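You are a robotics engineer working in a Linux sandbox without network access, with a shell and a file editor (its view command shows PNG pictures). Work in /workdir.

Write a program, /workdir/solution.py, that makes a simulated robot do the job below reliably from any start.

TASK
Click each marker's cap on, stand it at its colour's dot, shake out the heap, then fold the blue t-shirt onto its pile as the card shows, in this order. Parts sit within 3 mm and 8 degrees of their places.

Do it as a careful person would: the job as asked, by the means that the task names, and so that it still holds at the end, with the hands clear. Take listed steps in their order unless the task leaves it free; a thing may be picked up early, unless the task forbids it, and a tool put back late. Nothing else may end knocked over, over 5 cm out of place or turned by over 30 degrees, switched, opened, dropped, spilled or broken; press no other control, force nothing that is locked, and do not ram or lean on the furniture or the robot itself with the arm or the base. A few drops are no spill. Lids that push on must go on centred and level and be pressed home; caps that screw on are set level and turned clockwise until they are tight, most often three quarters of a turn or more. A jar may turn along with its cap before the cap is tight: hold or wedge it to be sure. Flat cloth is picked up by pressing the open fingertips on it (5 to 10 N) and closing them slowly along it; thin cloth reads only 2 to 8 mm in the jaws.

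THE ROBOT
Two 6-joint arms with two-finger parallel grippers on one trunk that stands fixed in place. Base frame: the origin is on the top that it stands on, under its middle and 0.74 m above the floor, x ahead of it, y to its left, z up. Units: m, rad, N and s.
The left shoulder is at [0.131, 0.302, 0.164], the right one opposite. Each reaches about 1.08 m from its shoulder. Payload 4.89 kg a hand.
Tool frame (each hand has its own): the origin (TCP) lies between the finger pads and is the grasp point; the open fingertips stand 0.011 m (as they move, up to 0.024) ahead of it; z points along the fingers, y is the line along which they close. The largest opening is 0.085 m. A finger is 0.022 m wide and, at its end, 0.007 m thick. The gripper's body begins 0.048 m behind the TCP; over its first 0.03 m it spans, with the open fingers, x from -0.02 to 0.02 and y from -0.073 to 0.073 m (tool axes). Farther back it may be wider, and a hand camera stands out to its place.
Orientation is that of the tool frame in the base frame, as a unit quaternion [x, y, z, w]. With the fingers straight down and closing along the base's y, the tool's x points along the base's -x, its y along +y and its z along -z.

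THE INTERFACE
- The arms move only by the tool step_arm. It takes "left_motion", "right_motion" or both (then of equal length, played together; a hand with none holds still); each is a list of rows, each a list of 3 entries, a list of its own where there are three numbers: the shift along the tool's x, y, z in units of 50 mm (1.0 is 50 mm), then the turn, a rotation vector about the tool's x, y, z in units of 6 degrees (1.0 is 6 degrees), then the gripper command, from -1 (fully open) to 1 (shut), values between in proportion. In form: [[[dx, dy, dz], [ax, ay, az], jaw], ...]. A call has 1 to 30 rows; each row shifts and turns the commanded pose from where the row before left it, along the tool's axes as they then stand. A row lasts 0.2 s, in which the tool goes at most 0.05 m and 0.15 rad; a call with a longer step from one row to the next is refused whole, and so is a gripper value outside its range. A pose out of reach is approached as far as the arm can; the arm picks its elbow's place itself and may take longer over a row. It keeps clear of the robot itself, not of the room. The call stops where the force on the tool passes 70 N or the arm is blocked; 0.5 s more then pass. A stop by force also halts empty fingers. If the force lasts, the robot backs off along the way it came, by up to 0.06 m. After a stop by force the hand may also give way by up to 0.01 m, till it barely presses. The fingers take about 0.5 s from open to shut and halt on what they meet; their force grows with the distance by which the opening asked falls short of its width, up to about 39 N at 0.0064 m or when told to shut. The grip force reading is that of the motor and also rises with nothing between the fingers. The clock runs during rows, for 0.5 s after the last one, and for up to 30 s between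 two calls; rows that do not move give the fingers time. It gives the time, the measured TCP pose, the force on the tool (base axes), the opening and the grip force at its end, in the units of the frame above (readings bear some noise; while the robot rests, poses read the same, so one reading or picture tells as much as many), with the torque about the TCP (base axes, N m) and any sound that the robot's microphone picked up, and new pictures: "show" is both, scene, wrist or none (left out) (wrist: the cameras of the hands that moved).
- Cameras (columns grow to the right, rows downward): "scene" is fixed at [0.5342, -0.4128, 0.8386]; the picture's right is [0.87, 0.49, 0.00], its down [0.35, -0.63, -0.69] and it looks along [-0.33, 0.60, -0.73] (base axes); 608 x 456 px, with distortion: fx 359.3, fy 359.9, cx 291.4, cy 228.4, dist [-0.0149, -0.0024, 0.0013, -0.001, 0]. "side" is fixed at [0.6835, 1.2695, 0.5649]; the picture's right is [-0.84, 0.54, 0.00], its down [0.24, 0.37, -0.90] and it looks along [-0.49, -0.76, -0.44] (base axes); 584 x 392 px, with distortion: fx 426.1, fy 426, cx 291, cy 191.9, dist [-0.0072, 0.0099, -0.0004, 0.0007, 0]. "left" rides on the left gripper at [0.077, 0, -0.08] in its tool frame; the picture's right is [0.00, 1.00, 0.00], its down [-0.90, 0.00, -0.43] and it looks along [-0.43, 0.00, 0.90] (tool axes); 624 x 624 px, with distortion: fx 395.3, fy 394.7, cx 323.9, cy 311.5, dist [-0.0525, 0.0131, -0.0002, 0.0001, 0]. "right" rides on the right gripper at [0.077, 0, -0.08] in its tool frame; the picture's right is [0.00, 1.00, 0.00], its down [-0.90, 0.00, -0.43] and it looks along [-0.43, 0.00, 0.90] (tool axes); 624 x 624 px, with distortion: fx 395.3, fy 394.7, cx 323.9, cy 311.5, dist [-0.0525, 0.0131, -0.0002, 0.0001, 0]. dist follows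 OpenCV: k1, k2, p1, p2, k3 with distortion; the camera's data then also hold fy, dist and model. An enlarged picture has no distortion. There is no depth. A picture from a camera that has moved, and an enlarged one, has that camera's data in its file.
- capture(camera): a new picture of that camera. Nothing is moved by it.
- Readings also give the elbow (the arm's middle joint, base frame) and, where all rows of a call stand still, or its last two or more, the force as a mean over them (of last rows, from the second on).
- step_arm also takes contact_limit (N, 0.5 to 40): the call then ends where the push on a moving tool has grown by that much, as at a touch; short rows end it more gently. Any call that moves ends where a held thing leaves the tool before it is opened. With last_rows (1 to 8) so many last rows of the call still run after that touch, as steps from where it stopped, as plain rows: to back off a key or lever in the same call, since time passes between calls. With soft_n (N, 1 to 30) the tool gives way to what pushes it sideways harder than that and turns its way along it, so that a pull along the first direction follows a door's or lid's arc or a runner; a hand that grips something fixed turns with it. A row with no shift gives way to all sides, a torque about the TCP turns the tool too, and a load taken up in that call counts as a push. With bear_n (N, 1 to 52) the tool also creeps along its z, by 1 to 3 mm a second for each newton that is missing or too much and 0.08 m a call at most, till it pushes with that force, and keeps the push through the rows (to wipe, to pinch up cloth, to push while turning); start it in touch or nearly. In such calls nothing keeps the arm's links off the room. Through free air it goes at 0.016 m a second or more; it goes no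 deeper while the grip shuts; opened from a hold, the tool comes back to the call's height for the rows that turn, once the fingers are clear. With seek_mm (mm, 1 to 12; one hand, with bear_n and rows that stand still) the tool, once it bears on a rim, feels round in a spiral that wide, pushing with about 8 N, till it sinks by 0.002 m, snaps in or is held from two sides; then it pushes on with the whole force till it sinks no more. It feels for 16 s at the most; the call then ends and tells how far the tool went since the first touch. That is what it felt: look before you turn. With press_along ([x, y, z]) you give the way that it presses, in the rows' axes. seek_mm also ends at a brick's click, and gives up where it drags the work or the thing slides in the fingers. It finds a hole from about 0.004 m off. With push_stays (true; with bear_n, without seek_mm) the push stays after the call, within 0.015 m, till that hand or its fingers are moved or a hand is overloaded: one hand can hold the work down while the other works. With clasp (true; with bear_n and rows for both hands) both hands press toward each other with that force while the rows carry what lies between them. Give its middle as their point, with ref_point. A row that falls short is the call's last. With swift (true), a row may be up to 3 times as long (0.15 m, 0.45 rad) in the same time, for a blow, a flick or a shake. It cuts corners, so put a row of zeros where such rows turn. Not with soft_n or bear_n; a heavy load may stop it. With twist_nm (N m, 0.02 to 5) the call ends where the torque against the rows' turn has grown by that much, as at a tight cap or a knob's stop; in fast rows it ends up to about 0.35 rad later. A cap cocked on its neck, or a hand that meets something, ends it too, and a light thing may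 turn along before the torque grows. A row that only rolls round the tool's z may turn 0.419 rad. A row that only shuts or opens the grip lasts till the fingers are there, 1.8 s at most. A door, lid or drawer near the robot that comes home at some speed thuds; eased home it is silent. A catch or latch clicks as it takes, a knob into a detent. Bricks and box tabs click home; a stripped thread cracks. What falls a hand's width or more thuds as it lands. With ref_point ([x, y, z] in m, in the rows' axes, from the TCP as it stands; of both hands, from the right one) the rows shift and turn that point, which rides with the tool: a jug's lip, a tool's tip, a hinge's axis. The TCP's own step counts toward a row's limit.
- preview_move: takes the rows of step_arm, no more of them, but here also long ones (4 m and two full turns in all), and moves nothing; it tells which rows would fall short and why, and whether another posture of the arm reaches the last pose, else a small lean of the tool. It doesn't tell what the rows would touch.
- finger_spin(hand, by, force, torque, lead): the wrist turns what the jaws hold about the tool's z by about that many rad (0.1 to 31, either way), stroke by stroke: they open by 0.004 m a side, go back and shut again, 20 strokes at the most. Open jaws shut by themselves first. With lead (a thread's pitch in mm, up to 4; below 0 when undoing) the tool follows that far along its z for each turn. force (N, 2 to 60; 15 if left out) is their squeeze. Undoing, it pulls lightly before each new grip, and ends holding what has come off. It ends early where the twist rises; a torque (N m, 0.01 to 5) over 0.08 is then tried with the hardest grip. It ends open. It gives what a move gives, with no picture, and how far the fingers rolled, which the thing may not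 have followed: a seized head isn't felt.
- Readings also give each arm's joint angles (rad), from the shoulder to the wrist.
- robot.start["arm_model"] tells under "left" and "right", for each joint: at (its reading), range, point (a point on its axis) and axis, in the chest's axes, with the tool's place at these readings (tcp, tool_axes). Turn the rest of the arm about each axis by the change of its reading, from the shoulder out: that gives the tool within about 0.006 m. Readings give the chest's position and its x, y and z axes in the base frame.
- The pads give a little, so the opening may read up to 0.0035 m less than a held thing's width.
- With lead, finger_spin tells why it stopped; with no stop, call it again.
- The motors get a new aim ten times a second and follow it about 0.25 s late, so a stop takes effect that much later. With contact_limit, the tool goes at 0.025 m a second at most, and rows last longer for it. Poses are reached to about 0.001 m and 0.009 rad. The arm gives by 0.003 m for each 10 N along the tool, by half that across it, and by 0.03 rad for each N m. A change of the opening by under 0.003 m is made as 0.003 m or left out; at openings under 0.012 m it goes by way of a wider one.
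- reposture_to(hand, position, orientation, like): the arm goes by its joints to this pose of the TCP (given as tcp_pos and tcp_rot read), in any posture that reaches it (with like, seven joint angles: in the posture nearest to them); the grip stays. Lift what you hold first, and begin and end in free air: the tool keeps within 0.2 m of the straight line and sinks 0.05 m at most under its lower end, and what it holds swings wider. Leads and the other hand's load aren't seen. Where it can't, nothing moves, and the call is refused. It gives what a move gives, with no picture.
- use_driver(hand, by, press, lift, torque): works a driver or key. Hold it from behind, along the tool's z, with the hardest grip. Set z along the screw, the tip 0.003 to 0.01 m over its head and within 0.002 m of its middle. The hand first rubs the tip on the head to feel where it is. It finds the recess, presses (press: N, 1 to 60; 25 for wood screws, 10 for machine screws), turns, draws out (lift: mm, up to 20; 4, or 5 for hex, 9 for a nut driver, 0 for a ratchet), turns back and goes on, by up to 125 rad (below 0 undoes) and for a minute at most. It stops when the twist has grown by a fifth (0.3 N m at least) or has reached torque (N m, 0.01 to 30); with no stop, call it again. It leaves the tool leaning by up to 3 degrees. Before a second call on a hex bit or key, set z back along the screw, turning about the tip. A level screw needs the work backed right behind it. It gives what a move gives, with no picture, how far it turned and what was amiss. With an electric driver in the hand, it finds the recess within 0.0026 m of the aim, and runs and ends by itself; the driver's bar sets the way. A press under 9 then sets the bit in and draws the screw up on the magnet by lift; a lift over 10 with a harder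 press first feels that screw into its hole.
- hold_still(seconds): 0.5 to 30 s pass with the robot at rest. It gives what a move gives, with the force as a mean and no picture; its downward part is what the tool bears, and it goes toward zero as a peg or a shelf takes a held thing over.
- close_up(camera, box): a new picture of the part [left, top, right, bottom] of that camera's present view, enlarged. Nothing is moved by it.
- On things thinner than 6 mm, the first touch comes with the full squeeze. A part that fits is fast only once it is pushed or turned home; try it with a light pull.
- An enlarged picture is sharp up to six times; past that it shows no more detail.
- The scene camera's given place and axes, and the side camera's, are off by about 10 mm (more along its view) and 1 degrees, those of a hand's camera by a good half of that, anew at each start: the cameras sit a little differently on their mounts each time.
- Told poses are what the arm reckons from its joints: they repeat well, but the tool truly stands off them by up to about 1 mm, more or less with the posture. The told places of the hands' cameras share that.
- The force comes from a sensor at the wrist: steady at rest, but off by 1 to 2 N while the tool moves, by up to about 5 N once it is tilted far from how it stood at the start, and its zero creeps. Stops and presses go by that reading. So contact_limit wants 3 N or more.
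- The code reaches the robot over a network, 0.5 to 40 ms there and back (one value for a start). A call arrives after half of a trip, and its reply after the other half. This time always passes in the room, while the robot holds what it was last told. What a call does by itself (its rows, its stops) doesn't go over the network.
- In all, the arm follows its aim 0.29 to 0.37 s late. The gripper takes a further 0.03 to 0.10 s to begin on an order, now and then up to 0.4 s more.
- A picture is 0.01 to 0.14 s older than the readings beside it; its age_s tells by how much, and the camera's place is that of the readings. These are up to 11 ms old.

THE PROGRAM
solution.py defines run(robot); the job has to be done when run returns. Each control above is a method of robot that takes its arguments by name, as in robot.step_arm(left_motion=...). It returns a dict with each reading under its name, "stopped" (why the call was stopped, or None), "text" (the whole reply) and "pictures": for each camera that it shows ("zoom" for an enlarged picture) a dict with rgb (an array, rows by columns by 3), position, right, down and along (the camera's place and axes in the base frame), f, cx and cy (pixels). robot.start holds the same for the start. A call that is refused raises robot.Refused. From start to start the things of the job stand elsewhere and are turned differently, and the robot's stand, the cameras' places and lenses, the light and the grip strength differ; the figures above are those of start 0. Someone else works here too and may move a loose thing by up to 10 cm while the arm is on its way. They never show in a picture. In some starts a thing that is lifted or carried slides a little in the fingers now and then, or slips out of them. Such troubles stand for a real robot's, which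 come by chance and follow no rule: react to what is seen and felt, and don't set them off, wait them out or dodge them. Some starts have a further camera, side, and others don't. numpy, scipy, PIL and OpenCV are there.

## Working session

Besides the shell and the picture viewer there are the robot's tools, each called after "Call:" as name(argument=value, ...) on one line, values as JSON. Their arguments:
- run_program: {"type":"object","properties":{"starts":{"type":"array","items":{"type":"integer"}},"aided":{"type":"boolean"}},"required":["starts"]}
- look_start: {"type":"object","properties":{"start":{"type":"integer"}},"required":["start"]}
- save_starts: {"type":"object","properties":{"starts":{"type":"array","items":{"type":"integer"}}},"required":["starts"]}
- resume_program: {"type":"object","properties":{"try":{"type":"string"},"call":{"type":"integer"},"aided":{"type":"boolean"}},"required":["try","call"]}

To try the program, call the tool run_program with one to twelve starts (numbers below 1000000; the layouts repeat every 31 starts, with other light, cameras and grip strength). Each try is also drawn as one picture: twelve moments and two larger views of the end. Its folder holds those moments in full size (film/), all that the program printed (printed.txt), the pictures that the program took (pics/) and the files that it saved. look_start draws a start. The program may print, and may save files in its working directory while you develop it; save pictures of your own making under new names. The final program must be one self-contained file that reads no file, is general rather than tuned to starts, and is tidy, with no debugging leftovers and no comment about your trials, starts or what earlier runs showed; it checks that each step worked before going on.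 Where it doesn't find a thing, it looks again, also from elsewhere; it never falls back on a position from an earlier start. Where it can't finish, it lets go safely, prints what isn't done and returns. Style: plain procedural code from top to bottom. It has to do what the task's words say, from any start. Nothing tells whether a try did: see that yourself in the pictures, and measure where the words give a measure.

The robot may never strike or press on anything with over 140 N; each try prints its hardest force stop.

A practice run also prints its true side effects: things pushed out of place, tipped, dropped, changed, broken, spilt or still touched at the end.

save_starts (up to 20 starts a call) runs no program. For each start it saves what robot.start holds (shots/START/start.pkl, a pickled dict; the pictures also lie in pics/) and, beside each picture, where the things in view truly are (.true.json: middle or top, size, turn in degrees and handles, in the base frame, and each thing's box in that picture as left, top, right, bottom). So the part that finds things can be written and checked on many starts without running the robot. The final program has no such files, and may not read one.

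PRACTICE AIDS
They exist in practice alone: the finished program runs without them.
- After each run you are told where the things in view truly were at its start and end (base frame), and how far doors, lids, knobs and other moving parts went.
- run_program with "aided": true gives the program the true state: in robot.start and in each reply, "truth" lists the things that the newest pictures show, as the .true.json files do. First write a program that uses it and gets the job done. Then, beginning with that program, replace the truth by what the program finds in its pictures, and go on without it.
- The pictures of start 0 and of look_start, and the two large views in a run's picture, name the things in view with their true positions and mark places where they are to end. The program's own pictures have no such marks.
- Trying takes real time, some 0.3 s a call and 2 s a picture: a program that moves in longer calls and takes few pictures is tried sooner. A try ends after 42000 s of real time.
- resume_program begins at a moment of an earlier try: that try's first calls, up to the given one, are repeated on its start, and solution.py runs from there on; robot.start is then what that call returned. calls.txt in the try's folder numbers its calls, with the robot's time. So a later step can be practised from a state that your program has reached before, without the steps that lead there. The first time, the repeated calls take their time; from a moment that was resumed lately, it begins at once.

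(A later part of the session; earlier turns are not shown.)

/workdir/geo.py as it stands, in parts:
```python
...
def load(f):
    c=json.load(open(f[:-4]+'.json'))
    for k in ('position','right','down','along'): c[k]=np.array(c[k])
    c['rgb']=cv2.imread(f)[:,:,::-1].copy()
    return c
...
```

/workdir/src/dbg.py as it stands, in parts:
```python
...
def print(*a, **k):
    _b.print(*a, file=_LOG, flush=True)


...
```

```bash
cd /workdir && cat src/cam.py src/rods.py
```

```text
def view(picture, hand):
    """A hand camera's picture with its lens, its told place, and the tool's axes when it was taken."""
    u, _, vt = np.linalg.svd(np.column_stack([picture["right"], picture["down"], picture["along"]]))
    lens = np.array([[picture["f"], 0, picture["cx"]], [0, picture.get("fy", picture["f"]), picture["cy"]], [0, 0, 1.0]])
    v = {"hand": hand, "rgb": picture["rgb"], "lens": lens, "dist": np.array(picture.get("dist", np.zeros(5)), float),
         "told": (np.array(picture["position"], float), u @ vt)}
    return mounted(v, S["mount"][hand])


def mounted(v, mount):
    place, axes = v["told"]
    return dict(v, place=place + axes @ mount[:3], axes=axes @ cv2.Rodrigues(mount[3:])[0])


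def snap(hand):
    return view(S["robot"].capture(camera=hand)["pictures"][hand], hand)


def project(v, points):
    local = (np.reshape(points, (-1, 3)) - v["place"]) @ v["axes"]
    xy = local[:, :2] / np.maximum(local[:, 2:], 1e-3)
    r2 = np.minimum((xy ** 2).sum(1, keepdims=True), 2.0)
    k1, k2, p1, p2, _ = v["dist"]
    x, y = xy[:, :1], xy[:, 1:]
    xy = xy * (1 + k1 * r2 + k2 * r2 ** 2) + np.hstack([2 * p1 * x * y + p2 * (r2 + 2 * x * x), p1 * (r2 + 2 * y * y) + 2 * p2 * x * y]) * (r2 < 2)
    return xy * v["lens"][[0, 1], [0, 1]] + v["lens"][:2, 2]


def rays(v, pixels):
    n = cv2.undistortPoints(np.array(pixels, float).reshape(-1, 1, 2), v["lens"], v["dist"]).reshape(-1, 2)
    return np.column_stack([n, np.ones(len(n))]) @ v["axes"].T


def on_level(v, pixels, z):
    d = rays(v, pixels)
    return v["place"] + d * (z - v["place"][2]) / d[:, 2:]


def from_above(v, corner, size, z, cell):
    """The picture laid onto the level z: rows run along x from the corner, columns along y."""
    xs, ys = (corner[k] + cell * np.arange(round(size[k] / cell)) for k in (0, 1))
    uv = project(v, np.stack(np.meshgrid(xs, ys, [z], indexing="ij"), -1)).reshape(len(xs), len(ys), 2).astype(np.float32)
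    return cv2.remap(v["rgb"], uv[..., 0], uv[..., 1], cv2.INTER_LINEAR), uv


def sample(v, points):
    uv = project(v, points).astype(np.float32)
    return cv2.remap(v["rgb"], uv[None, :, 0], uv[None, :, 1], cv2.INTER_LINEAR)[0].astype(float)


def aim(target, R, distance, across=0.0, up=0.0):
    """The tool pose from which its camera sees the target clear of the fingers."""
    return np.array(target, float) - R @ (CAMERA + distance * unit([up - 0.17, across, 1])), R


def chroma(rgb):
    logs = np.log(np.asarray(rgb, np.float32) + 6)
    return logs[..., 0] - logs[..., 1], logs[..., 2] - logs[..., 1]


def tinted(rgb, colour):
    a, b = chroma(rgb)
    tests = {"red": (a + 0.6 * b > 0.45) & (b < 0.15), "yellow": (a + b < np.interp(rgb[..., 1], [180, 235], [-0.48, -0.28])) & (a > -0.1),
             "green": (a + 0.5 * b < -0.55) & (a < -0.2) & (b < -0.15), "purple": (b > 0.28) & (a > 0.12),
             "blue": (b > 0.08) & (b - a > 0.3) & (a < 0), "white": (np.abs(a - 0.03) < 0.13) & (np.abs(b + 0.04) < 0.2)}
    return tests[colour] & (np.max(rgb, axis=-1) > (70 if colour == "white" else 22))


def blobs(v, colour):
    """The pixels of each patch of that colour."""
    mask = ndimage.binary_opening(tinted(cv2.GaussianBlur(v["rgb"], (0, 0), 0.7), colour))
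    labels, _ = ndimage.label(ndimage.binary_fill_holes(ndimage.binary_closing(mask)))
    found = [np.argwhere(labels[box] == k + 1)[:, ::-1] + [box[1].start, box[0].start] for k, box in enumerate(ndimage.find_objects(labels))]
    return [b for b in found if len(b) > 25]


def ring(centre, axis, radius, n=16):
    u = unit(np.cross(axis, Z if abs(axis[2]) < 0.9 else X))
    t = np.arange(n)[:, None] * 2 * math.pi / n
    return centre + radius * (np.cos(t) * u + np.sin(t) * np.cross(axis, u))


def find_dots(v):
    """The pixel of each colour's dot: a small round patch on a white strip."""
    dots = {}
    for colour in COLOURS:
        for blob in blobs(v, colour):
            points = on_level(v, blob, BLOCK_TOP)
            middle, spread = points.mean(0), np.sqrt(np.linalg.eigvalsh(np.cov(points[:, :2].T)))
            whole = blob.min() > 1 and blob.max() < len(v["rgb"]) - 2
            if whole and 0.002 < spread[0] and spread[1] < min(0.0045, 1.25 * spread[0]):
                if tinted(sample(v, ring(middle, Z, 0.0095)), "white").mean() > 0.5:
                    dots[colour] = project(v, middle)[0]
    return dots


def fit_mounts(views):
    """Where the hand cameras truly sit and where the dots are, from several views of the dots."""
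    seen = [(v, find_dots(v)) for v in views]
    first = [np.median([on_level(v, d[c], BLOCK_TOP)[0] for v, d in seen if c in d], axis=0) for c in COLOURS]

    def misses(x):
        mounts, dots = dict(zip(HANDS, x[:12].reshape(2, 6))), dict(zip(COLOURS, x[12:].reshape(4, 3)))
        out = [(project(mounted(v, mounts[v["hand"]]), dots[c])[0] - d[c]) / 0.7 for v, d in seen for c in d]
        return np.concatenate(out + [x[:12] / np.tile([0.005, 0.005, 0.012] + [0.01] * 3, 2), (x[14::3] - BLOCK_TOP) / 0.001])

    fit = least_squares(misses, np.r_[np.zeros(12), np.ravel(first)], x_scale=0.01, loss="soft_l1", f_scale=2.0)
    S["mount"] = dict(zip(HANDS, fit.x[:12].reshape(2, 6)))
    S["dots"] = dict(zip(COLOURS, fit.x[12:].reshape(4, 3)))
    return float(np.sqrt(np.mean(fit.fun ** 2)))


LENGTHS = {"cap": 0.042, "marker": 0.100, "capped": 0.142}
RADIUS = 0.0091
COMPASS = np.array([flat(k * math.pi / 12)[:2] for k in range(24)]).T


def ends(rod):
    return rod["centre"] - rod["axis"] * rod["length"] / 2, rod["centre"] + rod["axis"] * rod["length"] / 2


def outline_miss(v, blob, a, b):
    """By how many pixels the patch reaches past the outline of a rod from a to b, in each direction."""
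    axis = unit(b - a)
    miss = (blob @ COMPASS).max(0) - (project(v, np.vstack([ring(a, axis, RADIUS), ring(b, axis, RADIUS)])) @ COMPASS).max(0)
    return miss - 0.8 * np.clip(miss.mean(), -2.0, 0.5)


def fit_rod(sights, middle, axis, length):
    """The lying or standing rod whose outline best matches the patches in these views, and the miss that is left, in metres."""
    def rod(x):
        return {"centre": x[:3], "axis": spin(Z, x[3]) @ axis, "length": x[4] if axis[2] == 0 else length}

    def misses(x):
        return np.concatenate([outline_miss(v, blob, *ends(rod(x))) * np.linalg.norm(middle - v["place"]) / v["lens"][0, 0] for v, blob in sights])

    fit = least_squares(misses, np.r_[middle, 0, length], x_scale=[0.01, 0.01, 0.01, 0.3, 0.01], max_nfev=25)
    return dict(rod(fit.x), miss=np.sqrt(np.mean(fit.fun ** 2)))


def hulls(v, colour):
    whole = [b for b in blobs(v, colour) if b.min() > 1 and b.max() < len(v["rgb"]) - 2]
    return [cv2.convexHull(b.astype(np.int32))[:, 0].astype(float) for b in whole]


def guess(v, hull, z):
    points = on_level(v, hull, z)
    (x, y), sides, angle = cv2.minAreaRect((points[:, :2] * 1000).astype(np.float32))
    return vec(x, y, z * 1000) / 1000, flat((angle + 90 * (sides[1] > sides[0])) * DEG), max(sides) / 1000, min(sides) / 1000


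def find_rods(views):
    """Caps, markers and capped markers that lie about, by colour and kind; a marker's axis points to its tip."""
    rods = {}
    for colour in COLOURS:
        seen = [[(v, h, *guess(v, h, 0.018)) for h in hulls(v, colour)] for v in views]
        seen = [[s for s in group if 0.016 < s[4] < 0.18 and 0.012 < s[5] < 0.04] for group in seen]
        for one, two in itertools.combinations(seen, 2):
            for first, second in itertools.product(one, two):
                middle, axis, length = first[2:5]
                if unit(middle - first[0]["place"]) @ unit(middle - second[0]["place"]) > 0.98:
                    continue
                if np.linalg.norm(middle - second[2]) > 0.025 or abs(length - second[4]) > 0.04:
                    continue
                tries = [(middle, axis, length - 0.004)] + [(at(middle, 0.03), -Z, LENGTHS["cap"])] * (length < 0.06)
                rod = min((fit_rod([first[:2], second[:2]], *t) for t in tries), key=lambda r: r["miss"] + 0.1 * max(0, 0.036 - r["length"]))
                kind = min(LENGTHS, key=lambda k: abs(LENGTHS[k] - rod["length"]))
                rod["miss"] += 0.1 * abs(LENGTHS[kind] - rod["length"])
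                if rod["miss"] < rods.get((colour, kind), {"miss": 0.002})["miss"] and 0.002 < rod["centre"][2] < 0.04:
                    rods[colour, kind] = settle(dict(rod, colour=colour, kind=kind, length=LENGTHS[kind]), [first[0], second[0]])
    return rods


def settle(rod, views):
    """The rod set exactly on what bears it, and turned so that its axis points to the tip or the cap."""
    floor = 0.009 if on_board(rod["centre"], 0.002) else 0.0
    rest = floor + (rod["length"] / 2 if rod["axis"][2] else 0.008 if rod["kind"] == "marker" else 0.009)
    rod["level"] = abs(rod["centre"][2] - rest) < 0.005
    if rod["level"]:
        rod["centre"] = at(rod["centre"], rest)
    if rod["kind"] == "marker":
        beyond = np.linspace(0.054, 0.066, 7)[:, None] * rod["axis"]
        tint = [sum(np.hypot(*chroma(sample(v, rod["centre"] + side * beyond))).mean() for v in views) for side in (1, -1)]
        rod["axis"] = rod["axis"] * (1 if tint[0] < tint[1] else -1)
    if rod["kind"] == "capped" and rod["axis"] @ S["laid"].get(rod["colour"], Y) < 0:
        rod["axis"] = -rod["axis"]
    return rod


def on_board(p, margin):
    return np.all(np.abs(p[:2] - S["shift"][:2] - [0.285, -0.002]) < np.array([0.2, 0.215]) + margin)


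def refit(v, rod):
    """The rod's place in one more view, or None if it isn't there."""
    def placed(x):
        return dict(rod, centre=rod["centre"] + at(x, 0), axis=spin(Z, x[2]) @ rod["axis"])

    scale = np.linalg.norm(rod["centre"] - v["place"]) / v["lens"][0, 0]
    for hull in hulls(v, rod["colour"]):
        offset = guess(v, hull, rod["centre"][2])[0] - rod["centre"]
        if np.linalg.norm(offset) < 0.02:
            fit = least_squares(lambda x: outline_miss(v, hull, *ends(placed(x))) * scale, at(offset, 0), x_scale=[0.01, 0.01, 0.3], max_nfev=25)
            if np.sqrt(np.mean(fit.fun ** 2)) < 0.0015:
                return placed(fit.x)
    return None
```

```bash
cd /workdir && cat src/markers.py src/y3.py
```

```text
PARK = {"left": (vec(0.34, 0.72, 0.32), tool(180, 0)), "right": (vec(0.50, -0.30, 0.30), tool(180, 0))}


def hover_over(p, R):
    return p - 0.045 * R[:, 2] + 0.03 * Z, R


def look_from(hand, target, choices, distance=0.3):
    """A picture of the target from the first of these (heading, tilt) choices that the arm has room for."""
    for heading, tilt in choices:
        p, R = aim(target, tool(heading, tilt), distance)
        if room(hand, p, R) > 0.012:
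            travel(hand, p, R, OPEN, high=0.12)
            return [snap(hand)]
    return []


def park(hand):
    travel(hand, *PARK[hand], high=0.12)


def set_up_cameras():
    """Finds the marker block and measures, from its dots, how both hand cameras sit."""
    park("left")
    for place in [(0.42, -0.03, 0.40), (0.36, 0.10, 0.34), (0.40, -0.12, 0.34)]:
        travel("right", vec(*place), tool(180, 24))
        views = [snap("right")]
        dots = find_dots(views[0])
        if len(dots) == len(COLOURS):
            break
    else:
        raise Stuck("the marker block's dots aren't found")
    middle = on_level(views[0], list(dots.values()), BLOCK_TOP).mean(0)
    for hand, turn, start in (("right", 1, 180), ("left", -1, 155)):
        S["table"] = np.array([[-0.33, -0.63], [0.52, 0.80]]) + middle[:2] - [0.1475, 0.108]
        for heading, tilt, distance, across in [(0, 12, 0.30, 0), (0, 45, 0.22, 0), (-55, 30, 0.21, 0.15), (5, 28, 0.24, -0.3)]:
            p, R = aim(middle, tool(start + turn * heading, tilt), distance, across, 0.1)
            if room(hand, p, R) > 0.005:
                travel(hand, p, R)
                views.append(snap(hand))
        park(hand)
    if fit_mounts(views) > 1.5:
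        raise Stuck("the views of the dots don't agree")
    S["shift"] = at(np.mean(list(S["dots"].values()), axis=0) - [0.1475, 0.108, 0], 0)
    S["table"] = np.array([[-0.33, -0.63], [0.52, 0.80]]) + S["shift"][:2]


def survey(colours):
    """Looks over the board, from more and more sides, till each of these colours' marker and cap are found."""
    ways = [((0.33, -0.10), 180, 22, 0.36), ((0.15, -0.12), 180, 10, 0.33), ((0.30, -0.12), 215, 38, 0.30), ((0.15, -0.12), 140, 35, 0.30),
            ((0.05, -0.04), 140, 12, 0.30), ((0.05, -0.04), 200, 30, 0.34), ((0.05, -0.17), 190, 30, 0.30), ((0.05, -0.02), 100, 25, 0.30),
            ((0.35, -0.28), 200, 15, 0.35), ((0.35, -0.28), 150, 40, 0.35), ((0.35, 0.15), 140, 15, 0.35), ((0.35, 0.15), 190, 40, 0.35)]
    views = []
    park("left")
    for k, (target, heading, tilt, distance) in enumerate(ways):
        views += look_from("right", at(target, 0.02) + S["shift"], [(heading + d, tilt + e) for e in (0, 15) for d in (0, -20, 20, -40)], distance)
        if k >= 3 and k % 2:
            S["rods"] = {key: rod for key, rod in S["rods"].items() if rod["kind"] == "standing"} | find_rods(views)
            print("survey", k, *[f"\n   {key} {r['centre']} {r['axis']} {r['miss']:.4f} {r['level']}" for key, r in S["rods"].items()])
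            if all((c, "capped") in S["rods"] or {(c, "cap"), (c, "marker")} <= set(S["rods"]) for c in colours):
                return


def grasps(rod, hand, spots, leans, lengthwise=False):
    """Ways to take the rod at these spots along it, with the fingers along each lean: (clearance, place, axes, opening)."""
    found = []
    for z, spot, side in itertools.product(leans, spots, (1, -1)):
        if abs(z @ rod["axis"]) > (0.3 if lengthwise else 0.85):
            continue
        across = unit(np.cross(z, rod["axis"]))
        R = frame(z - (z @ rod["axis"]) * rod["axis"], side * rod["axis"]) if lengthwise else frame(z, side * across)
        point = rod["centre"] + spot * (across if lengthwise else rod["axis"])
        size = rod["length"] if lengthwise else 0.0185
        free = min(room(hand, *pose_) for pose_ in [(point - 0.017 * R[:, 2], R), hover_over(point - 0.017 * R[:, 2], R)])
        slant = abs(R[:, 2] @ rod["axis"])
        for depth, gap in itertools.product((0.016, 0.012, 0.009, 0.0078, 0.0068) if free > 0.004 else (), (0.008, 0.003)):
            p = point - (tip_ahead(size) - 0.0036 - (depth - 0.0036 - 0.0074 * slant) / math.sqrt(1 - slant ** 2)) * R[:, 2]
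            near = min(clutter(*hand_balls(p, R, w), but=[(rod["colour"], rod["kind"])]) for w in (size, size + 2 * gap))
            if near > 0.001:
                found.append((min(free, 0.03) / 3 + min(depth, 0.009) + gap + 0.008 * -R[2, 2] - 0.3 * abs(spot - spots[0]), p, R, size + 2 * gap))
                break
    return sorted(found, key=lambda g: -g[0])


def lean(heading, tilt):
    return tool(heading, tilt)[:, 2]


def pick(hand, rod, p, R, width):
    """Takes the rod; gives its middle and axis in the tool's axes, or None if it isn't in the fingers."""
    travel(hand, *hover_over(p, R), max(width, 0.04), high=0.10)
    seen = refit(snap(hand), rod)
    if seen is None:
        print("not there")
        return None
    turn = spin(Z, math.atan2(np.cross(rod["axis"], seen["axis"])[2], rod["axis"] @ seen["axis"]))
    p, R = seen["centre"] + turn @ (p - rod["centre"]), turn @ R
    print("pick", hand, rod["colour"], rod["kind"], "moved", seen["centre"] - rod["centre"], "z", R[:, 2], "x", R[:, 0], width)
    go({hand: (p - 0.03 * R[:, 2], R, width), "rows": 3})
    reply = go({hand: (p, R), "step": 0.005}, contact_limit=5)
    if reply["stopped"] and np.linalg.norm(pose(hand)[0] - p) > 0.003:
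        go({hand: hover_over(p, R)})
        return None
    grip(hand, 0.0)
    q, Q = pose(hand)
    go({hand: (q + 0.015 * Z, Q), "step": 0.008}, {hand: (at(q, max(0.085, q[2] + 0.02)), Q)})
    say("lifted")
    del S["rods"][rod["colour"], rod["kind"]]
    if not holds(hand):
        grip(hand, 0.04)
        return None
    centre = Q.T @ (seen["centre"] - q)
    return dict(rod, centre=centre * [1, 0, 1], axis=Q.T @ seen["axis"])


def grip(hand, width):
    go({hand: (*pose(hand), width)})


def holds(hand):
    return opening(hand) > 0.01


def holding(held, centre, axis, roll=0.0):
    """The tool pose that gives the held rod this middle and axis, with the fingers rolled by so much from their steepest."""
    mine = frame(held["axis"], Z if abs(held["axis"][2]) < 0.99 else X)
    R = spin(axis, roll * DEG) @ frame(axis, -Z if abs(axis[2]) < 0.99 else X) @ mine.T
    return centre - R @ held["centre"], R


def rod_balls(rod):
    a, b = ends(rod)
    return np.linspace(a, b + 0.03 * rod["axis"] * (rod["kind"] == "marker"), 8), np.full(8, 0.0095)


def lay_down(hand, held, wish=None):
    """Puts the held rod down flat where there is room, as near as can be to the wished (middle, axis)."""
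    best = (-np.inf,)
    spots = [(vec(x, y, 0) + S["shift"], flat(a * DEG)) for x in (0.15, 0.19, 0.23, 0.285, 0.34, 0.395, 0.45) for y in (-0.16, -0.115, -0.07) for a in range(0, 360, 45)]
    for k, (spot, axis) in enumerate([wish] * (wish is not None) + spots):
        rod = dict(held, centre=at(spot, 0.0192), axis=axis)
        p, R = holding(held, rod["centre"], axis)
        centres, radii = rod_balls(rod)
        space = clutter(centres + 0.004 * Z, radii), clutter(*hand_balls(p + 0.003 * Z, R, opening(hand) + 0.012))
        if min(space) > 0.0:
            wide = min(clutter(centres + 0.012 * Z, radii + 0.0), 0.012) + min([np.linalg.norm(r["centre"] - spot) for r in S["rods"].values()] + [0.07])
            free = min(room(hand, p, R), room(hand, at(hover_over(p, R)[0], 0.11), R))
            both = min(free, 0.03) + min(np.linalg.norm((spot - ARM_BASE)[:2]), 0.33) / 2
            score = wide + both + (wish is not None and k == 0)
            if free > 0.005 and score > best[0]:
                best = (score, p, R, rod)
    if len(best) == 1:
        raise Stuck("there is no room to put a thing down")
    _, p, R, rod = best
    travel(hand, p + 0.02 * Z, R, high=0.085)
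    go({hand: (p - 0.002 * Z, R), "step": 0.004}, contact_limit=3)
    say("laid")
    grip(hand, opening(hand) + 0.014)
    go({hand: (pose(hand)[0] - 0.03 * R[:, 2], R)}, {hand: (at(hover_over(p, R)[0], 0.11), R)})
    S["rods"][rod["colour"], rod["kind"]] = dict(rod, level=True)
    S["laid"][rod["colour"]] = rod["axis"]


def take_cap(colour):
    """The cap in a hand, held across: (hand, cap), or None where it first had to be moved or was missed."""
    rod = S["rods"][colour, "cap"]
    leans = [lean(h, t) for t in (0, 15, 30, 45, 57) for h in range(0, 360, 30 if t else 360)]
    for hand, lengthwise in itertools.product(("right", "left"), (False, True)[:1 + (rod["axis"][2] == 0)]):
        ways = grasps(rod, hand, (0, 0.006, -0.006), leans, lengthwise)
        if ways:
            held = pick(hand, rod, *ways[0][1:])
            if held and (lengthwise or not rod["level"]):
                lay_down(hand, held)
                return None
            return held and (hand, held)
    raise Stuck(f"the {colour} cap can't be reached")


def meeting(cap_hand, cap, marker):
    """Where the two hands bring cap and marker together: the joint's place, the marker's way, and each hand's roll."""
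    joint, hand = vec(0.34, -0.11, 0.085) + S["shift"], OTHER[cap_hand]
    best = (-np.inf,)
    for heading, mine, theirs in itertools.product(range(0, 360, 30), (-40, -20, 0, 20, 40), (-40, -20, 0, 20, 40)):
        way = flat(heading * DEG)
        if way[1] * (1 if hand == "left" else -1) > 0.01:
            continue
        a, b = holding(marker, joint - 0.05 * way, way, mine), holding(cap, joint + 0.021 * way, -way, theirs)
        score = min(room(hand, *a, b), room(cap_hand, *b, a), 0.05) - 0.0001 * (abs(mine) + abs(theirs))
        if score > best[0]:
            (c, r), (d, s) = hand_balls(*a, 0.03), hand_balls(*b, 0.04)
            score = min(score, (np.linalg.norm(c[:, None] - d[None], axis=2) - r[:, None] - s[None]).min(), 3 * clutter(c, r), 3 * clutter(d, s),
                        room(cap_hand, b[0] + 0.06 * way, b[1], a))
            best = max(best, (score, way, a, b), key=lambda m: m[0])
    print("meeting", best[0], best[1], best[2][1][:, 2], best[3][1][:, 2])
    return best[1:]


def click_cap(colour):
    taken = take_cap(colour)
    if not taken:
        return False
    cap_hand, cap = taken
    hand = OTHER[cap_hand]
    v = snap(cap_hand)
    cap["axis"] = cap["axis"] * mouth_side(v, cap_hand, cap)
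    rod = S["rods"][colour, "marker"]
    step_aside(cap_hand)
    ways = grasps(rod, hand, (-0.015,), [-Z])
    marker = pick(hand, rod, *ways[0][1:])
    assert marker
    for turn in range(2):
        way, a, b = meeting(cap_hand, cap, marker)
        travel(hand, *a, high=0.085)
        travel(cap_hand, b[0] + 0.045 * way, b[1], high=0.085)
        r = go({cap_hand: (b[0] - 0.004 * way, b[1]), "step": 0.004}, contact_limit=4)
        say("touch"); print("short by", (pose(cap_hand)[0] - b[0]) @ way)
        if (pose(cap_hand)[0] - b[0]) @ way < 0.02:
            break
        go({cap_hand: (b[0] + 0.07 * way, b[1])})
        step_aside(cap_hand)
        cap["axis"] = -cap["axis"]
    base = pose(cap_hand)[0]
    out = []
    for k in range(1, 13):
        r = go({cap_hand: (pose(cap_hand)[0] - 0.002 * way, b[1])}) if MODE == 0 else call("step_arm", **{cap_hand + "_motion": [[[0, 0, 0], [0, 0, 0], 1.0]] * 8}, bear_n=10 + 5 * k, press_along=(b[1].T @ -way).tolist())
        out.append(f"{force(cap_hand) @ way:.0f}/{force(hand) @ way:.0f}N {1000 * (pose(cap_hand)[0] - pose(hand)[0] - b[0] + a[0]) @ way:.1f}" + ("SNAP" if r.get("heard") else ""))
        if r.get("heard") or (MODE and k > 6):
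            break
    print("PUSH", colour, S["last"][hand + "_grip_force"], *out, sep=" | ")
    go({cap_hand: (pose(cap_hand)[0] + 0.004 * way, b[1])})
    grip(cap_hand, 0.035)
    p, R = pose(cap_hand)
    go({cap_hand: (p - 0.05 * R[:, 2], R)})
    step_aside(cap_hand)
    capped = dict(marker, kind="capped", length=LENGTHS["capped"], centre=marker["centre"] + 0.021 * marker["axis"])
    lay_down(hand, capped, (rod["centre"] + 0.021 * rod["axis"], rod["axis"]))
    step_aside(hand)
    return True


def step_aside(hand):
    travel(hand, vec(0.47, -0.39, 0.10) + S["shift"] if hand == "right" else vec(0.48, 0.33, 0.10), tool(180, 0), high=0.085)


def mouth_side(v, hand, cap):
    """1 if the held cap's axis points to its mouth, else -1: the end that faces the camera is either a plain disc or a ring."""
    p, R = pose(hand)
    centre, axis = p + R @ cap["centre"], R @ cap["axis"]
    side = 1 if axis @ (v["place"] - centre) > 0 else -1
    plain = []
    for slide in np.linspace(-0.004, 0.004, 9):
        end = centre + side * axis * (0.021 + slide)
        disc = sample(v, np.vstack([ring(end, axis, r) for r in (0.002, 0.004, 0.0055, 0.007)]))
        beyond = sample(v, ring(end + side * axis * 0.003, axis, 0.0091))
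        plain.append((tinted(disc, cap["colour"]).mean(), tinted(beyond, cap["colour"]).mean(), np.log(disc.max(1) + 6).std()))
    print("mouth", side, *[f"{a:.2f}/{b:.2f}/{c:.3f}" for a, b, c in plain])
    return -side if min([c for a, b, c in plain if a > 0.95 and b < 0.7] + [1]) < 0.06 else side


def stand(colour):
    rod, hand = S["rods"][colour, "capped"], "right"
    hole = S["dots"][colour] - 0.0283 * X
    best = (-np.inf,)
    for tilt in (40, 30):
        for score, p, R, width in grasps(rod, hand, (0.02, 0.035), [unit(-Z - math.tan(tilt * DEG) * rod["axis"])]):
            held = dict(rod, centre=R.T @ (rod["centre"] - p), axis=R.T @ rod["axis"])
            for roll in range(0, 360, 15):
                q, Q = holding(held, at(hole, 0.015 + 0.071), Z, roll)
                free = min(room(hand, q, Q), room(hand, q + 0.06 * Z, Q), 3 * clutter(*hand_balls(q, Q, 0.026)), 0.04)
                best = max(best, (free + score / 10, p, R, width, roll), key=lambda b: b[0])
    print("stand", colour, best[0], best[4])
    held = pick(hand, rod, *best[1:4])
    if not held:
        return False
    q, Q = holding(held, at(hole, BLOCK_TOP + 0.071), Z, best[4])
    p, R = pose(hand)
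    travel(hand, at(p, 0.19), R)
    travel(hand, q + 0.04 * Z + 0.05 * unit(at(-Q[:, 2], 0)), Q)
    go({hand: (q + 0.025 * Z, Q)}, {hand: (q + 0.005 * Z, Q), "step": 0.01})
    snap(hand)
    go({hand: (q - 0.02 * Z, Q), "step": 0.003}, contact_limit=3)
    say("touch"); print("sunk", q - pose(hand)[0])
    if q[2] - pose(hand)[0][2] < 0.008:
        r = call("step_arm", **{hand + "_motion": [[[0, 0, 0], [0, 0, 0], 1.0]] * 3}, bear_n=6, seek_mm=4, press_along=(Q.T @ -Z).tolist())
        say("seek"); print("sunk", q - pose(hand)[0])
        snap(hand)
    p, Q = pose(hand)
    go({hand: (at(p, q[2] - 0.045), Q), "step": 0.004}, contact_limit=4)
    say("down"); print("sunk", q - pose(hand)[0])
    grip(hand, 0.026)
    p, Q = pose(hand)
    go({hand: (p + 0.04 * unit(at(-Q[:, 2], 0)), Q), "step": 0.015}, {hand: (at(p + 0.09 * unit(at(-Q[:, 2], 0)), 0.18), Q)})
    S["rods"][colour, "standing"] = dict(rod, kind="standing", centre=at(hole, 0.085), axis=Z)
    return True


def slide_block(by):
    end = S["dots"]["red"] - vec(0.0205, 0.012, 0.024)
    R = tool(270, -35)
    p = end - 0.008 * R[:, 2]
    print("room", room("right", p, R), room("right", p + by, R))
    travel("right", p - 0.06 * R[:, 2], R, OPEN, high=0.10)
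    go(right=(p, R), step=0.01, contact_limit=5); say("at block")
    grip("right", 0.064); say("gripped")
    go(right=(p + by, R), step=0.005, contact_limit=12); say("slid")
    grip("right", OPEN)
    go(right=(pose("right")[0] - 0.07 * R[:, 2], R))


def run(robot):
    global MODE
    MODE = START % 2
    begin(robot)
    try:
        set_up_cameras()
        survey(COLOURS)
        for colour in COLOURS:
            for attempt in range(3):
                try:
                    if click_cap(colour):
                        break
                except Stuck as e:
                    print("STUCK", e)
                    if holds("left") and opening("left") < 0.02 or holds("right") and opening("right") < 0.02:
                        raise
                    break
                survey([colour])
        travel("left", vec(0.0, 0.80, 0.30), tool(250, 0))
        slide_block(vec(0, -0.09, 0))
        look_from("right", at(S["dots"]["yellow"], 0.06), [(170, 30)])
    except Exception as e:
        import traceback
        print("CRASH", traceback.format_exc()[-600:])
```

```bash
cd /workdir && cat src/cloth.py src/z1.py src/dbg.py
```

```text
CELL = 0.002
TILTS = (0, 15, 30, 42, 52, 62)


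def fingers_at(point, R, width=0.0):
    """The tool's place at which the lowest edge of the fingertips is at the point."""
    return np.array(point, float) - R[:, 2] * tip_ahead(width) + R[:, 0] * 0.011 * np.clip(R[2, 0] / 0.25, -1, 1)


def tip_of(hand):
    p, R = pose(hand)
    return p - fingers_at(np.zeros(3), R, opening(hand))


def heading_of(hand):
    R = pose(hand)[1]
    return math.atan2(-R[0, 1], R[1, 1]) / DEG + 180


def between(poses):
    return [q for a, b in zip(poses, poses[1:]) for q in line(a, b, 3)]


def leanings(hand, points, headings, turns):
    """For each heading, the steepest poses that bring the fingertips to the points: (cost, heading, poses)."""
    found = {}
    for heading, least in itertools.product(headings, (0, 2, 3)):
        poses, tilts, cost = [], [], 0.0
        for point, turn in zip(points, turns):
            for tilt in TILTS[least:]:
                R = tool(heading + turn, tilt)
                free = min(gaps(hand, fingers_at(point, R), R).values())
                if free > 0.008:
                    poses, tilts = poses + [(fingers_at(point, R), R)], tilts + [tilt]
                    cost += (tilt * (2 if point[2] < 0.02 else 1)) ** 2 / 30 + 1000 * max(0, 0.02 - free)
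                    break
            else:
                break
        if len(poses) == len(points):
            found[heading, *tilts] = (cost / len(points), heading, poses)
    return list(found.values())


def plan(tracks, turns=None, free_hands=()):
    """Tool poses that take each hand's fingertips along its track of points, with room for both arms.
    Free hands begin at their first point, turned as suits best; the others go on from where they are and turn as little as they can."""
    options = {}
    for hand, points in tracks.items():
        now = heading_of(hand)
        headings = range(0, 360, 20) if hand in free_hands else [now + d for d in (0, -20, 20, -45, 45, -75, 75)]
        start = [pose(hand)] * (hand not in free_hands)
        options[hand] = [{"cost": cost + abs((heading - now + 180) % 360 - 180) * (0.03 if hand in free_hands else 1), "poses": poses, "all": start + poses}
                         for cost, heading, poses in leanings(hand, points, headings, (turns or {}).get(hand, [0] * len(points)))]
    best = (-np.inf, None)
    for choice in sorted(itertools.product(*options.values()), key=lambda c: sum(o["cost"] for o in c))[:400]:
        for hand, option in zip(tracks, choice):
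            if "arms" not in option:
                dense = option["poses"][:1] * (hand in free_hands) + between(option["all"])
                option["arms"] = [arm(hand, *q)[2:] for q in dense]
                option["free"] = min(min(gaps(hand, *q).values()) for q in dense) + 0.006
        free = min(o["free"] for o in choice)
        others = choice[1]["arms"] if len(choice) == 2 else [arm(h, *pose(h))[2:] for h in HANDS if h not in tracks] * len(choice[0]["arms"])
        for one, two in zip(choice[0]["arms"][::-1], others[::-1]):
            free = min(free, apart(one, two)) if free > best[0] else free
        best = max(best, (free, choice), key=lambda b: b[0])
        if free > 0.012:
            break
    if best[0] < 0.002:
        raise Stuck("the arms have no room for a move with the shirt")
    return {hand: option["poses"] for hand, option in zip(tracks, best[1])}


def follow(poses, step=0.048, **kw):
    count = len(next(iter(poses.values())))
    return go(*[{h: p[k] for h, p in poses.items()} for k in range(count)], step=step, **kw)


def carry(tracks, turns=None, step=0.048, **kw):
    return follow(plan(tracks, turns), step, **kw)


def lay(tracks, turns=None):
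    """Takes the held cloth along the tracks, lets go of it and lifts the hands off."""
    turns = turns and {h: t + t[-1:] for h, t in turns.items()}
    poses = plan({h: t + [t[-1] + 0.07 * Z] for h, t in tracks.items()}, turns)
    follow({h: p[:-1] for h, p in poses.items()})
    say("laid")
    go({h: (p[-2][0] + 0.008 * Z, p[-2][1], 0.04) for h, p in poses.items()} | {"rows": 2}, {h: p[-1] for h, p in poses.items()})


def approach(goals):
    """Both hands through free air to their poses, together if there is room."""
    paths = {h: route(h, [g]) for h, g in goals.items()}
    if len(paths) == 2:
        count = max(len(p) for p in paths.values())
        both = [{h: p[min(k, len(p) - 1)] for h, p in paths.items()} for k in range(count)]
        if min(room(h, *b[h][:2], b[OTHER[h]]) for b in both for h in HANDS) > 0.005:
            return play(paths)
    for hand in sorted(goals, key=lambda h: -room(h, *goals[h][:2])):
        travel(hand, *goals[hand], high=0.08)


def pinch(spots, then, turns=None, width=0.04):
    """Pinches the cloth at these points, with the hands turned so that they can go on along the tracks. Gives the tracks' poses."""
    poses = plan({h: [spots[h]] + then[h] for h in spots}, turns, spots)
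    axes = {h: poses[h][0][1] for h in spots}
    approach({h: (fingers_at(spots[h] + 0.08 * Z, R, width), R, width) for h, R in axes.items()})
    say("hover")
    down = [{h: (fingers_at(spots[h] + 0.012 * Z, R, width), R) for h, R in axes.items()} | {"step": 0.035}]
    if V["bear"]:
        go(*down)
        for h, R in axes.items():
            steps = [width] * 2 + list(np.linspace(width, 0, V["close"] + 1)[1:])
            call("step_arm", **{h + "_motion": [[[0, 0, 0], [0, 0, 0], jaw_of(w)] for w in steps]}, bear_n=V["bear"], press_along=(R.T @ -Z).tolist())
            S["jaw"][h] = 1.0
            say(f"pinch {h} {tip_of(h)} tilt {math.acos(-R[2, 2]) / DEG:.0f} heading {heading_of(h):.0f}")
    else:
        go(*down, {h: (fingers_at(spots[h] - 0.001 * Z, R, width), R) for h, R in axes.items()} | {"step": 0.007})
        say("pressed")
        play({h: [(fingers_at(spots[h] - 0.001 * Z, R, 0), R, w) for w in np.linspace(width, 0, V["close"] + 1)[1:]] for h, R in axes.items()})
        say("pinch " + " ".join(f"{h} {tip_of(h)} tilt {math.acos(-R[2, 2]) / DEG:.0f} heading {heading_of(h):.0f}" for h, R in axes.items()))
    return {h: p[1:] for h, p in poses.items()}


def shake(hands, size, n):
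    now = {h: pose(h) for h in hands}
    play({h: [(p - Z * size, R), (p, R)] * n + [(p, R)] * 2 for h, (p, R) in now.items()}, swift=True)


def blue_shape(v, corner, size, z):
    im, uv = from_above(v, corner, size, z, CELL)
    L = np.log(cv2.GaussianBlur(im, (0, 0), 0.8).astype(float) + 8)
    m = (L[..., 2] - L[..., 1] > 0.10) & (L[..., 2] - L[..., 0] > 0.28) & (im.max(2) > 20)
    m = ndimage.binary_opening(ndimage.binary_fill_holes(ndimage.binary_closing(m, iterations=2)), iterations=1)
    lab, n = ndimage.label(m)
    m = lab == 1 + np.argmax(np.bincount(lab.ravel())[1:])
    c = max(cv2.findContours(m.astype(np.uint8), cv2.RETR_EXTERNAL, cv2.CHAIN_APPROX_NONE)[0], key=len)[:, 0]
    return c[:, ::-1] * CELL + corner, np.argwhere(m) * CELL + corner


def lookout(hand, target, distance, headings):
    """The steepest pose with room from which the hand's camera sees the target."""
    for tilt, heading in itertools.product((8, 18, 28, 40, 55, 70), headings):
        p, R = aim(target, tool(heading, tilt), distance)
        if min(gaps(hand, p, R).values()) > 0.015:
            return p, R, OPEN
    raise Stuck("there is no room to look at the shirt")


VARIANTS = [dict(bear=7, close=3), dict(bear=0, close=1), dict(bear=7, close=1), dict(bear=0, close=3)]


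def rest_right():
    return vec(0.42, -0.02, 0.30) + S["shift"], tool(110, 20), OPEN


def overview(tag):
    approach({"left": lookout("left", vec(0.30, 0.52, 0) + S["shift"], 0.66, (270, 300, 240, 330)), "right": rest_right()})
    v = snap("left", tag)
    say("looked")
    return v


def inside(body, end, r=0.025):
    return body[np.linalg.norm(body - end[:2], axis=1) < r].mean(0)


def run(robot):
    global V
    begin(robot)
    V = VARIANTS[(ORDER.index(START) + ORDER.index(START) // 4) % len(VARIANTS)]
    print(V)
    quick_setup()
    dx, dy, _ = sh = S["shift"]
    edge = 0.52 + dx
    approach({"left": (*aim(vec(0.02, 0.95, -0.04) + sh, tool(200, 5), 0.36), OPEN), "right": rest_right()})
    v = snap("left", "heap")
    if _LOG:
        c, body = blue_shape(v, np.array([-0.25 + dx, 0.78 + dy]), (0.5, 0.4), -0.03)
        p = inside(body, c[np.argmax(np.linalg.norm(c - body.mean(0), axis=1))])
    else:
        p = np.array([0.14 + dx, 0.95 + dy])
    print("heap point", p)
    y0 = max(0.30 + dy, 0.30)
    poses = pinch({"left": at(p, -0.04)}, {"left": [at(p, 0.3), vec(0.25 + dx, 0.80 + dy, 0.58), vec(0.36, y0 + 0.08, 0.66)]})
    follow(poses); say("hang")
    shake(["left"], 0.10, 3); say("shaken")
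    look_from("right", vec(0.36, y0 + 0.08, 0.3), [(90, 80), (80, 80), (70, 80)], 0.5)
    snap("right", "hang")
    L = tip_of("left")[2] - min(q[2] for q in TRUTH[0]["own_corners"] + [TRUTH[0]["neck"]]) if _LOG and TRUTH[0] else 0.55
    print("hang length", L)
    a = vec(0.39, y0 + 0.01, 0)
    way = flat(110 * DEG)
    carry({"left": [at(a, L + 0.02), at(a + 0.10 * way, L - 0.06), at(a + 0.40 * way, max(0.05, L - 0.33))]}); say("laid")
    look_from("right", a + 0.12 * way, [(90, 25), (80, 35), (70, 45)], 0.35)
    v = snap("right", "tail")
    if _LOG:
        c, body = blue_shape(v, np.array([0.15, 0.22 + dy]), (0.40, 0.33), 0.003)
        p = inside(body, c[np.argmax(np.linalg.norm(c - tip_of("left")[:2], axis=1))])
    else:
        p = (a + 0.05 * way)[:2]
    print("tail point", p)
    hang = lambda span, z: {"right": vec(edge + 0.04, 0.70 + dy - span, z), "left": vec(edge + 0.02, 0.70 + dy, z)}
    pinch({"right": at(p, 0)}, {"right": [at(p, 0.2)]})
    span = L - 0.06
    carry({"right": [at(p, 0.22), hang(span, 0.35)["right"]], "left": [tip_of("left") + 0.1 * Z, hang(span, 0.35)["left"]]}); say("up")
    go(left=(pose("left")[0] + Y * 0.05, pose("left")[1]), right=(pose("right")[0] - Y * 0.05, pose("right")[1]), step=0.005, contact_limit=3); say("taut")
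    span = np.linalg.norm(tip_of("left") - tip_of("right"))
    print("span", span)
    span -= 0.012
    follow({h: [(pose(h)[0] + Y * (0.006 if h == "right" else -0.006), pose(h)[1])] for h in HANDS})
    shake(HANDS, 0.09, 2); say("shaken")
    snap("right", "diag_hang")
    b = vec(0.33, max(0.29, 0.26 + dy), 0)
    rights = [vec(edge + 0.04, 0.24 + dy, 0.14), at(b + 0.10 * X, 0.07), at(b, 0.025)]
    lay({"right": rights, "left": [r + span * flat(t * DEG) for r, t in zip(rights, (93, 112, 130))]})
    A, B = at(tip_of("right"), 0), at(tip_of("left"), 0)
    v = overview("diag")
    if _LOG:
        c, body = blue_shape(v, np.array([-0.15, 0.22 + dy]), (0.70 + dx, 0.60), 0.003)
        across = np.cross(unit(B - A), Z)[:2]
        q = inside(body, c[np.argmax(c @ across)])
        p = inside(body, c[np.argmin(c @ unit(B - A)[:2])])
        q = np.minimum(q, [edge - 0.015, 0.785 + dy])
    else:
        p, q = A[:2], (A + 0.41 * flat(68 * DEG))[:2]
    span = np.linalg.norm(p - q)
    print("side points", p, q, span)
    H = hang(span, 0.40)
    poses = pinch({"right": at(p, 0), "left": at(q, 0)}, {"right": [at(p, 0.2), H["right"]], "left": [at(q, 0.2), H["left"]]})
    follow(poses); say("up")
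    shake(HANDS, 0.09, 2); say("shaken")
    b = vec(0.22 + dx / 2, max(0.22, 0.25 + dy), 0)
    rights = [vec(edge + 0.04, 0.29 + dy, 0.14), at(b + 0.14 * X, 0.07), at(b, 0.025)]
    lay({"right": rights, "left": [r + span * flat(t * DEG) for r, t in zip(rights, (95, 108, 117))]})
    overview("side")


ORDER = [31, 35, 33, 44, 32, 39, 34, 45, 36, 40, 37, 41]

import time as _time, os as _os, re as _re, builtins as _b
_T0 = _time.time()
_m = _re.search(r"start(\d+)", _os.getcwd())
START = int(_m.group(1)) if _m else int(_os.environ.get("START", 0))
np.set_printoptions(precision=3, suppress=True, linewidth=200)
_LOG = open("log.txt", "w") if _m else None


def print(*a, **k):
    _b.print(*a, file=_LOG, flush=True)


def say(tag=""):
    r = S["last"]
    print(f"[{tag}] t={r['time']} wall={_time.time() - _T0:.0f}", *[f"| {h[0]} {np.round(r[h + '_tcp_pos'], 3).tolist()} F{r[h + '_contact_force']} w{r[h + '_gripper_width']:.4f}" for h in HANDS])


def shot(*cams):
    out = None
    for c in cams:
        r = S["robot"].capture(camera=c)
        for t in r.get("truth") or []:
            if t["name"] == "blue t-shirt":
                out = t
    if out:
        print("   truth", out["own_corners"], out["neck"], out["lies_open"], out["top_z"])
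    return out


_call = call


def call(name, **kw):
    r = _call(name, **kw)
    extra = [l for l in r["text"].splitlines() if not _re.match(r"(time|left_|right_|chest|stopped in row|left joints|right joints|head pan)", l)]
    if extra and _LOG:
        print("   ##", name, " | ".join(extra)[:300], [np.round(np.r_[r[h + "_tcp_pos"], r[h + "_tcp_rot"]], 3).tolist() for h in HANDS] if "meet" in r["text"] else "")
    return r


import pickle as _pickle
_count = [0]
_snap = snap
TRUTH = [None]


def snap(hand, tag=""):
    r = S["robot"].capture(camera=hand)
    v = view(r["pictures"][hand], hand)
    t = [t for t in r.get("truth") or [] if t["name"] == "blue t-shirt"]
    TRUTH[0] = t[0] if t else None
    if tag:
        _count[0] += 1
        if t:
            print("   truth", tag, t[0].get("own_corners"), t[0].get("neck"), t[0].get("lies_open"), t[0].get("top_z"))
        if _LOG:
            _pickle.dump(dict(v=v, truth=TRUTH[0], shift=S["shift"], poses={h: pose(h) for h in HANDS}, all=r.get("truth")), open(f"v{_count[0]:02d}_{tag}.pkl", "wb"))
    return v


def fake_markers():
    for colour in COLOURS:
        S["rods"][colour, "standing"] = dict(kind="standing", colour=colour, length=0.142, centre=at(S["dots"][colour] - 0.0283 * X, 0.088), axis=Z)


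def quick_setup():
    if _LOG:
        set_up_cameras()
    else:
        T = {t["name"]: t for t in S["robot"].start["truth"]}
        S["shift"] = at(np.array(T["class board"]["centre"][:2]) - [0.285, -0.002], 0)
        S["table"] = np.array([[-0.33, -0.63], [0.52, 0.80]]) + S["shift"][:2]
        S["dots"] = {c: vec(0.1475, 0.048 + 0.04 * k, 0.049) + S["shift"] for k, c in enumerate(COLOURS)}
        park("left"); park("right")
    fake_markers()
```

View /workdir/start0/pics/000_scene.png

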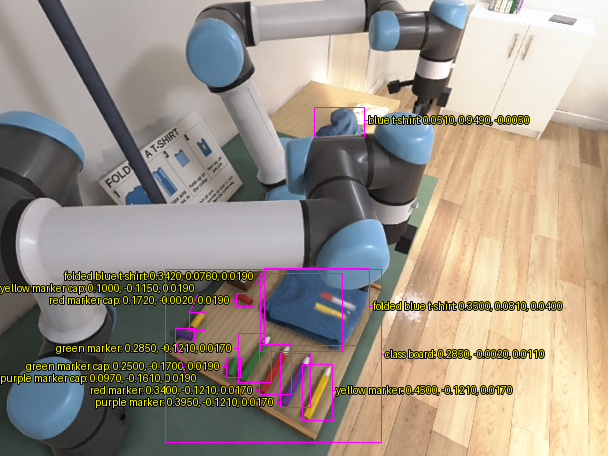

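```bash
cd /workdir && cat vis.py dry.py fake.py mk.sh tools.py; ls runs; ls runs/013_start32 runs/013_start32/pics | head -60; python3 -c "
import json
for t in json.load(open('shots/0/pics/000_scene.true.json')): print(json.dumps(t)[:420])" 2>&1 | head -30
```

```text
import pickle, sys, glob, cv2, numpy as np
from tools import sheet
G={}
exec(open('src/base.py').read()+open('src/kin.py').read()+open('src/cam.py').read(),G)
def top(f,cell=0.0016,z=0.003,label=True):
    d=pickle.load(open(f,'rb')); sh=d['shift']
    corner=np.array([-0.12,0.0+sh[1]]) if 'pile' in f else np.array([-0.12,0.17+sh[1]])
    size=(0.74,0.70)
    if 'heap' in f: corner=np.array([-0.2,0.75])+sh[:2]; size=(0.45,0.42); cell*=0.6; z=-0.035
    im,_=G['from_above'](d['v'],corner,size,z,cell)
    im=np.ascontiguousarray(im[:,:,::-1])
    t=d['truth']
    if t and label:
        for k,p in enumerate(t['own_corners']+[t['neck']]):
            q=tuple(int(round(a)) for a in ((np.array(p[:2])-corner)/cell)[::-1])
            cv2.circle(im,q,2,(255,255,255),-1); cv2.putText(im,['H0','H1','T2','T3','N'][k],q,0,0.4,(255,255,255),1)
        cv2.putText(im,str(t['lies_open']),(3,30),0,0.45,(0,255,255),1)
    cv2.putText(im,f[5:].replace('.pkl','').replace('start',''),(3,14),0,0.45,(0,255,255),1)
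    return im
if __name__=='__main__':
    fs=[f for a in sys.argv[3:] for f in sorted(glob.glob(a))]
    sheet([top(f) if 'hang' not in f else cv2.cvtColor(pickle.load(open(f,'rb'))['v']['rgb'],cv2.COLOR_RGB2BGR) for f in fs],'tmp/a.png',int(sys.argv[1]),int(sys.argv[2]))
import sys, os, numpy as np, traceback
from fake import Fake
np.set_printoptions(precision=3,suppress=True,linewidth=200)
for n in sys.argv[1:]:
    os.environ['START']=n
    G={}
    exec(open('solution.py').read(),G)
    f=Fake(int(n)%31,G)
    print('!! start',n)
    try: G['run'](f)
    except Exception as e: print('!!',repr(e),traceback.format_exc().splitlines()[-5:-1])
    print('!! time',f.r['time'])
import pickle, json, glob, numpy as np, math
from scipy.spatial.transform import Rotation as Rot
class Fake:
    """kinematic dry run"""
    class Refused(Exception): pass
    def __init__(s,n=0,G=None):
        s.start=pickle.load(open(f'shots/{n}/start.pkl','rb')); s.G=G
        T={}
        for f in glob.glob(f'shots/{n}/pics/*.true.json'):
            for t in json.load(open(f))['things']: T[t['name']+str(t['centre'])]=t
        s.start['truth']=list(T.values())
        s.r=dict(s.start); s.n=0; s.hook=None; s.thick=0.0188
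    def step_arm(s,left_motion=None,right_motion=None,swift=False,**kw):
        r=dict(s.r); s.n+=1; G=s.G
        M={h:m for h,m in (('left',left_motion),('right',right_motion)) if m}
        n=len(list(M.values())[0]); assert n<=30 and all(len(m)==n for m in M.values())
        P={h:np.array(r[h+'_tcp_pos'],float) for h in ('left','right')}; R={h:Rot.from_quat(r[h+'_tcp_rot']).as_matrix() for h in P}
        worst={}
        for k in range(n):
            for h in M:
                d,a,j=M[h][k]; m=3 if swift else 1
                assert np.linalg.norm(d)<=1.0001*m,(d,)
                assert np.linalg.norm(a)*math.radians(6)<=0.1501*m or (abs(a[0])+abs(a[1])<1e-6 and abs(a[2])*math.radians(6)<0.419),(a,)
                old=G['arm'](h,P[h],R[h])[0]
                P[h]=P[h]+R[h]@np.array(d)*0.05; R[h]=R[h]@Rot.from_rotvec(np.array(a)*math.radians(6)).as_matrix()
                if abs(G['arm'](h,P[h],R[h])[0]-old)>1: print('!! roll wrap',s.n,h,k)
                r[h+'_gripper_width']=max(s.thick,(1-j)/2*0.085)
            for h in M:
                o=G['OTHER'][h]
                for key,v in dict(G['gaps'](h,P[h],R[h]),other=G['apart'](G['arm'](h,P[h],R[h])[2:],G['arm'](o,P[o],R[o])[2:])).items():
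                    if v<worst.get((h,key),(0.008,))[0]: worst[(h,key)]=(round(float(v),3),k)
        for h in M:
            r[h+'_tcp_pos']=P[h].round(4).tolist(); r[h+'_tcp_rot']=Rot.from_matrix(R[h]).as_quat().tolist()
        if worst: print(f'!! call {s.n} ({n} rows) close',worst,{h:P[h].round(2).tolist() for h in M})
        r['time']=round(r['time']+0.2*n+0.5,1); r['stopped']=None; r['text']='click'; s.r=r
        return r
    def hold_still(s,seconds):
        s.r=dict(s.r); s.r['time']+=seconds; return s.r
    def capture(s,camera):
        return dict(pictures={camera:s.start["pictures"]["left"]},truth=s.start['truth'],stopped=None)
    def close_up(s,camera,box):
        return dict(pictures={'zoom':s.start['pictures'][camera]},stopped=None)
#!/bin/bash
cd /workdir/src; cat "$@" > ../solution.py
import cv2, numpy as np, sys
def sheet(files, out, cols=3, w=600):
    ims=[]
    for f in files:
        im=cv2.imread(f) if isinstance(f,str) else f
        if im is None: im=np.zeros((100,100,3),np.uint8)
        s=w/im.shape[1]
        im=cv2.resize(im,None,fx=s,fy=s,interpolation=cv2.INTER_AREA if s<1 else cv2.INTER_CUBIC)
        if isinstance(f,str): cv2.putText(im,f[-34:],(3,14),0,0.45,(0,255,255),1)
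        ims.append(im)
    h=max(i.shape[0] for i in ims)
    rows=(len(ims)+cols-1)//cols
    S=np.zeros((rows*h,cols*w,3),np.uint8)
    for k,im in enumerate(ims):
        r,c=divmod(k,cols); S[r*h:r*h+im.shape[0],c*w:c*w+im.shape[1]]=im[:,:w]
    cv2.imwrite(out,S)
if __name__=='__main__':
    sheet(sys.argv[4:],sys.argv[1],int(sys.argv[2]),int(sys.argv[3]))
002_start1
004_start5
005_start3
006_start0
006_start11
006_start3
006_start7
007_start3
008_start10
008_start13
008_start18
008_start19
008_start21
008_start22
008_start25
008_start3
008_start4
008_start5
008_start6
008_start9
009_start7
010_start7
010_start8
011_start7
011_start8
012_start7
012_start8
013_start31
013_start32
013_start33
013_start34
013_start35
013_start39
013_start44
013_start45
014_start32
014_start39
014_start40
014_start49
014_start52
014_start56
runs/013_start32:
calls.txt
film
film.png
log.txt
pics
printed.txt
solution.py
v01_heap.pkl
v02_hang.pkl
v03_tail.pkl
v04_diag_hang.pkl
v05_diag.pkl
v06_side.pkl

runs/013_start32/pics:
000_left.json
000_left.png
000_right.json
000_right.png
000_scene.json
000_scene.png
000_side.json
000_side.png
003_right.json
003_right.png
006_right.json
006_right.png
008_right.json
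008_right.png
010_right.json
010_right.png
013_right.json
013_right.png
017_left.json
017_left.png
019_left.json
019_left.png
021_left.json
021_left.png
024_left.json
024_left.png
028_left.json
028_left.png
038_right.json
038_right.png
039_right.json
039_right.png
043_right.json
043_right.png
044_right.json
044_right.png
054_right.json
054_right.png
059_left.json
059_left.png
073_left.json
073_left.png
"time_s"
"things"
```

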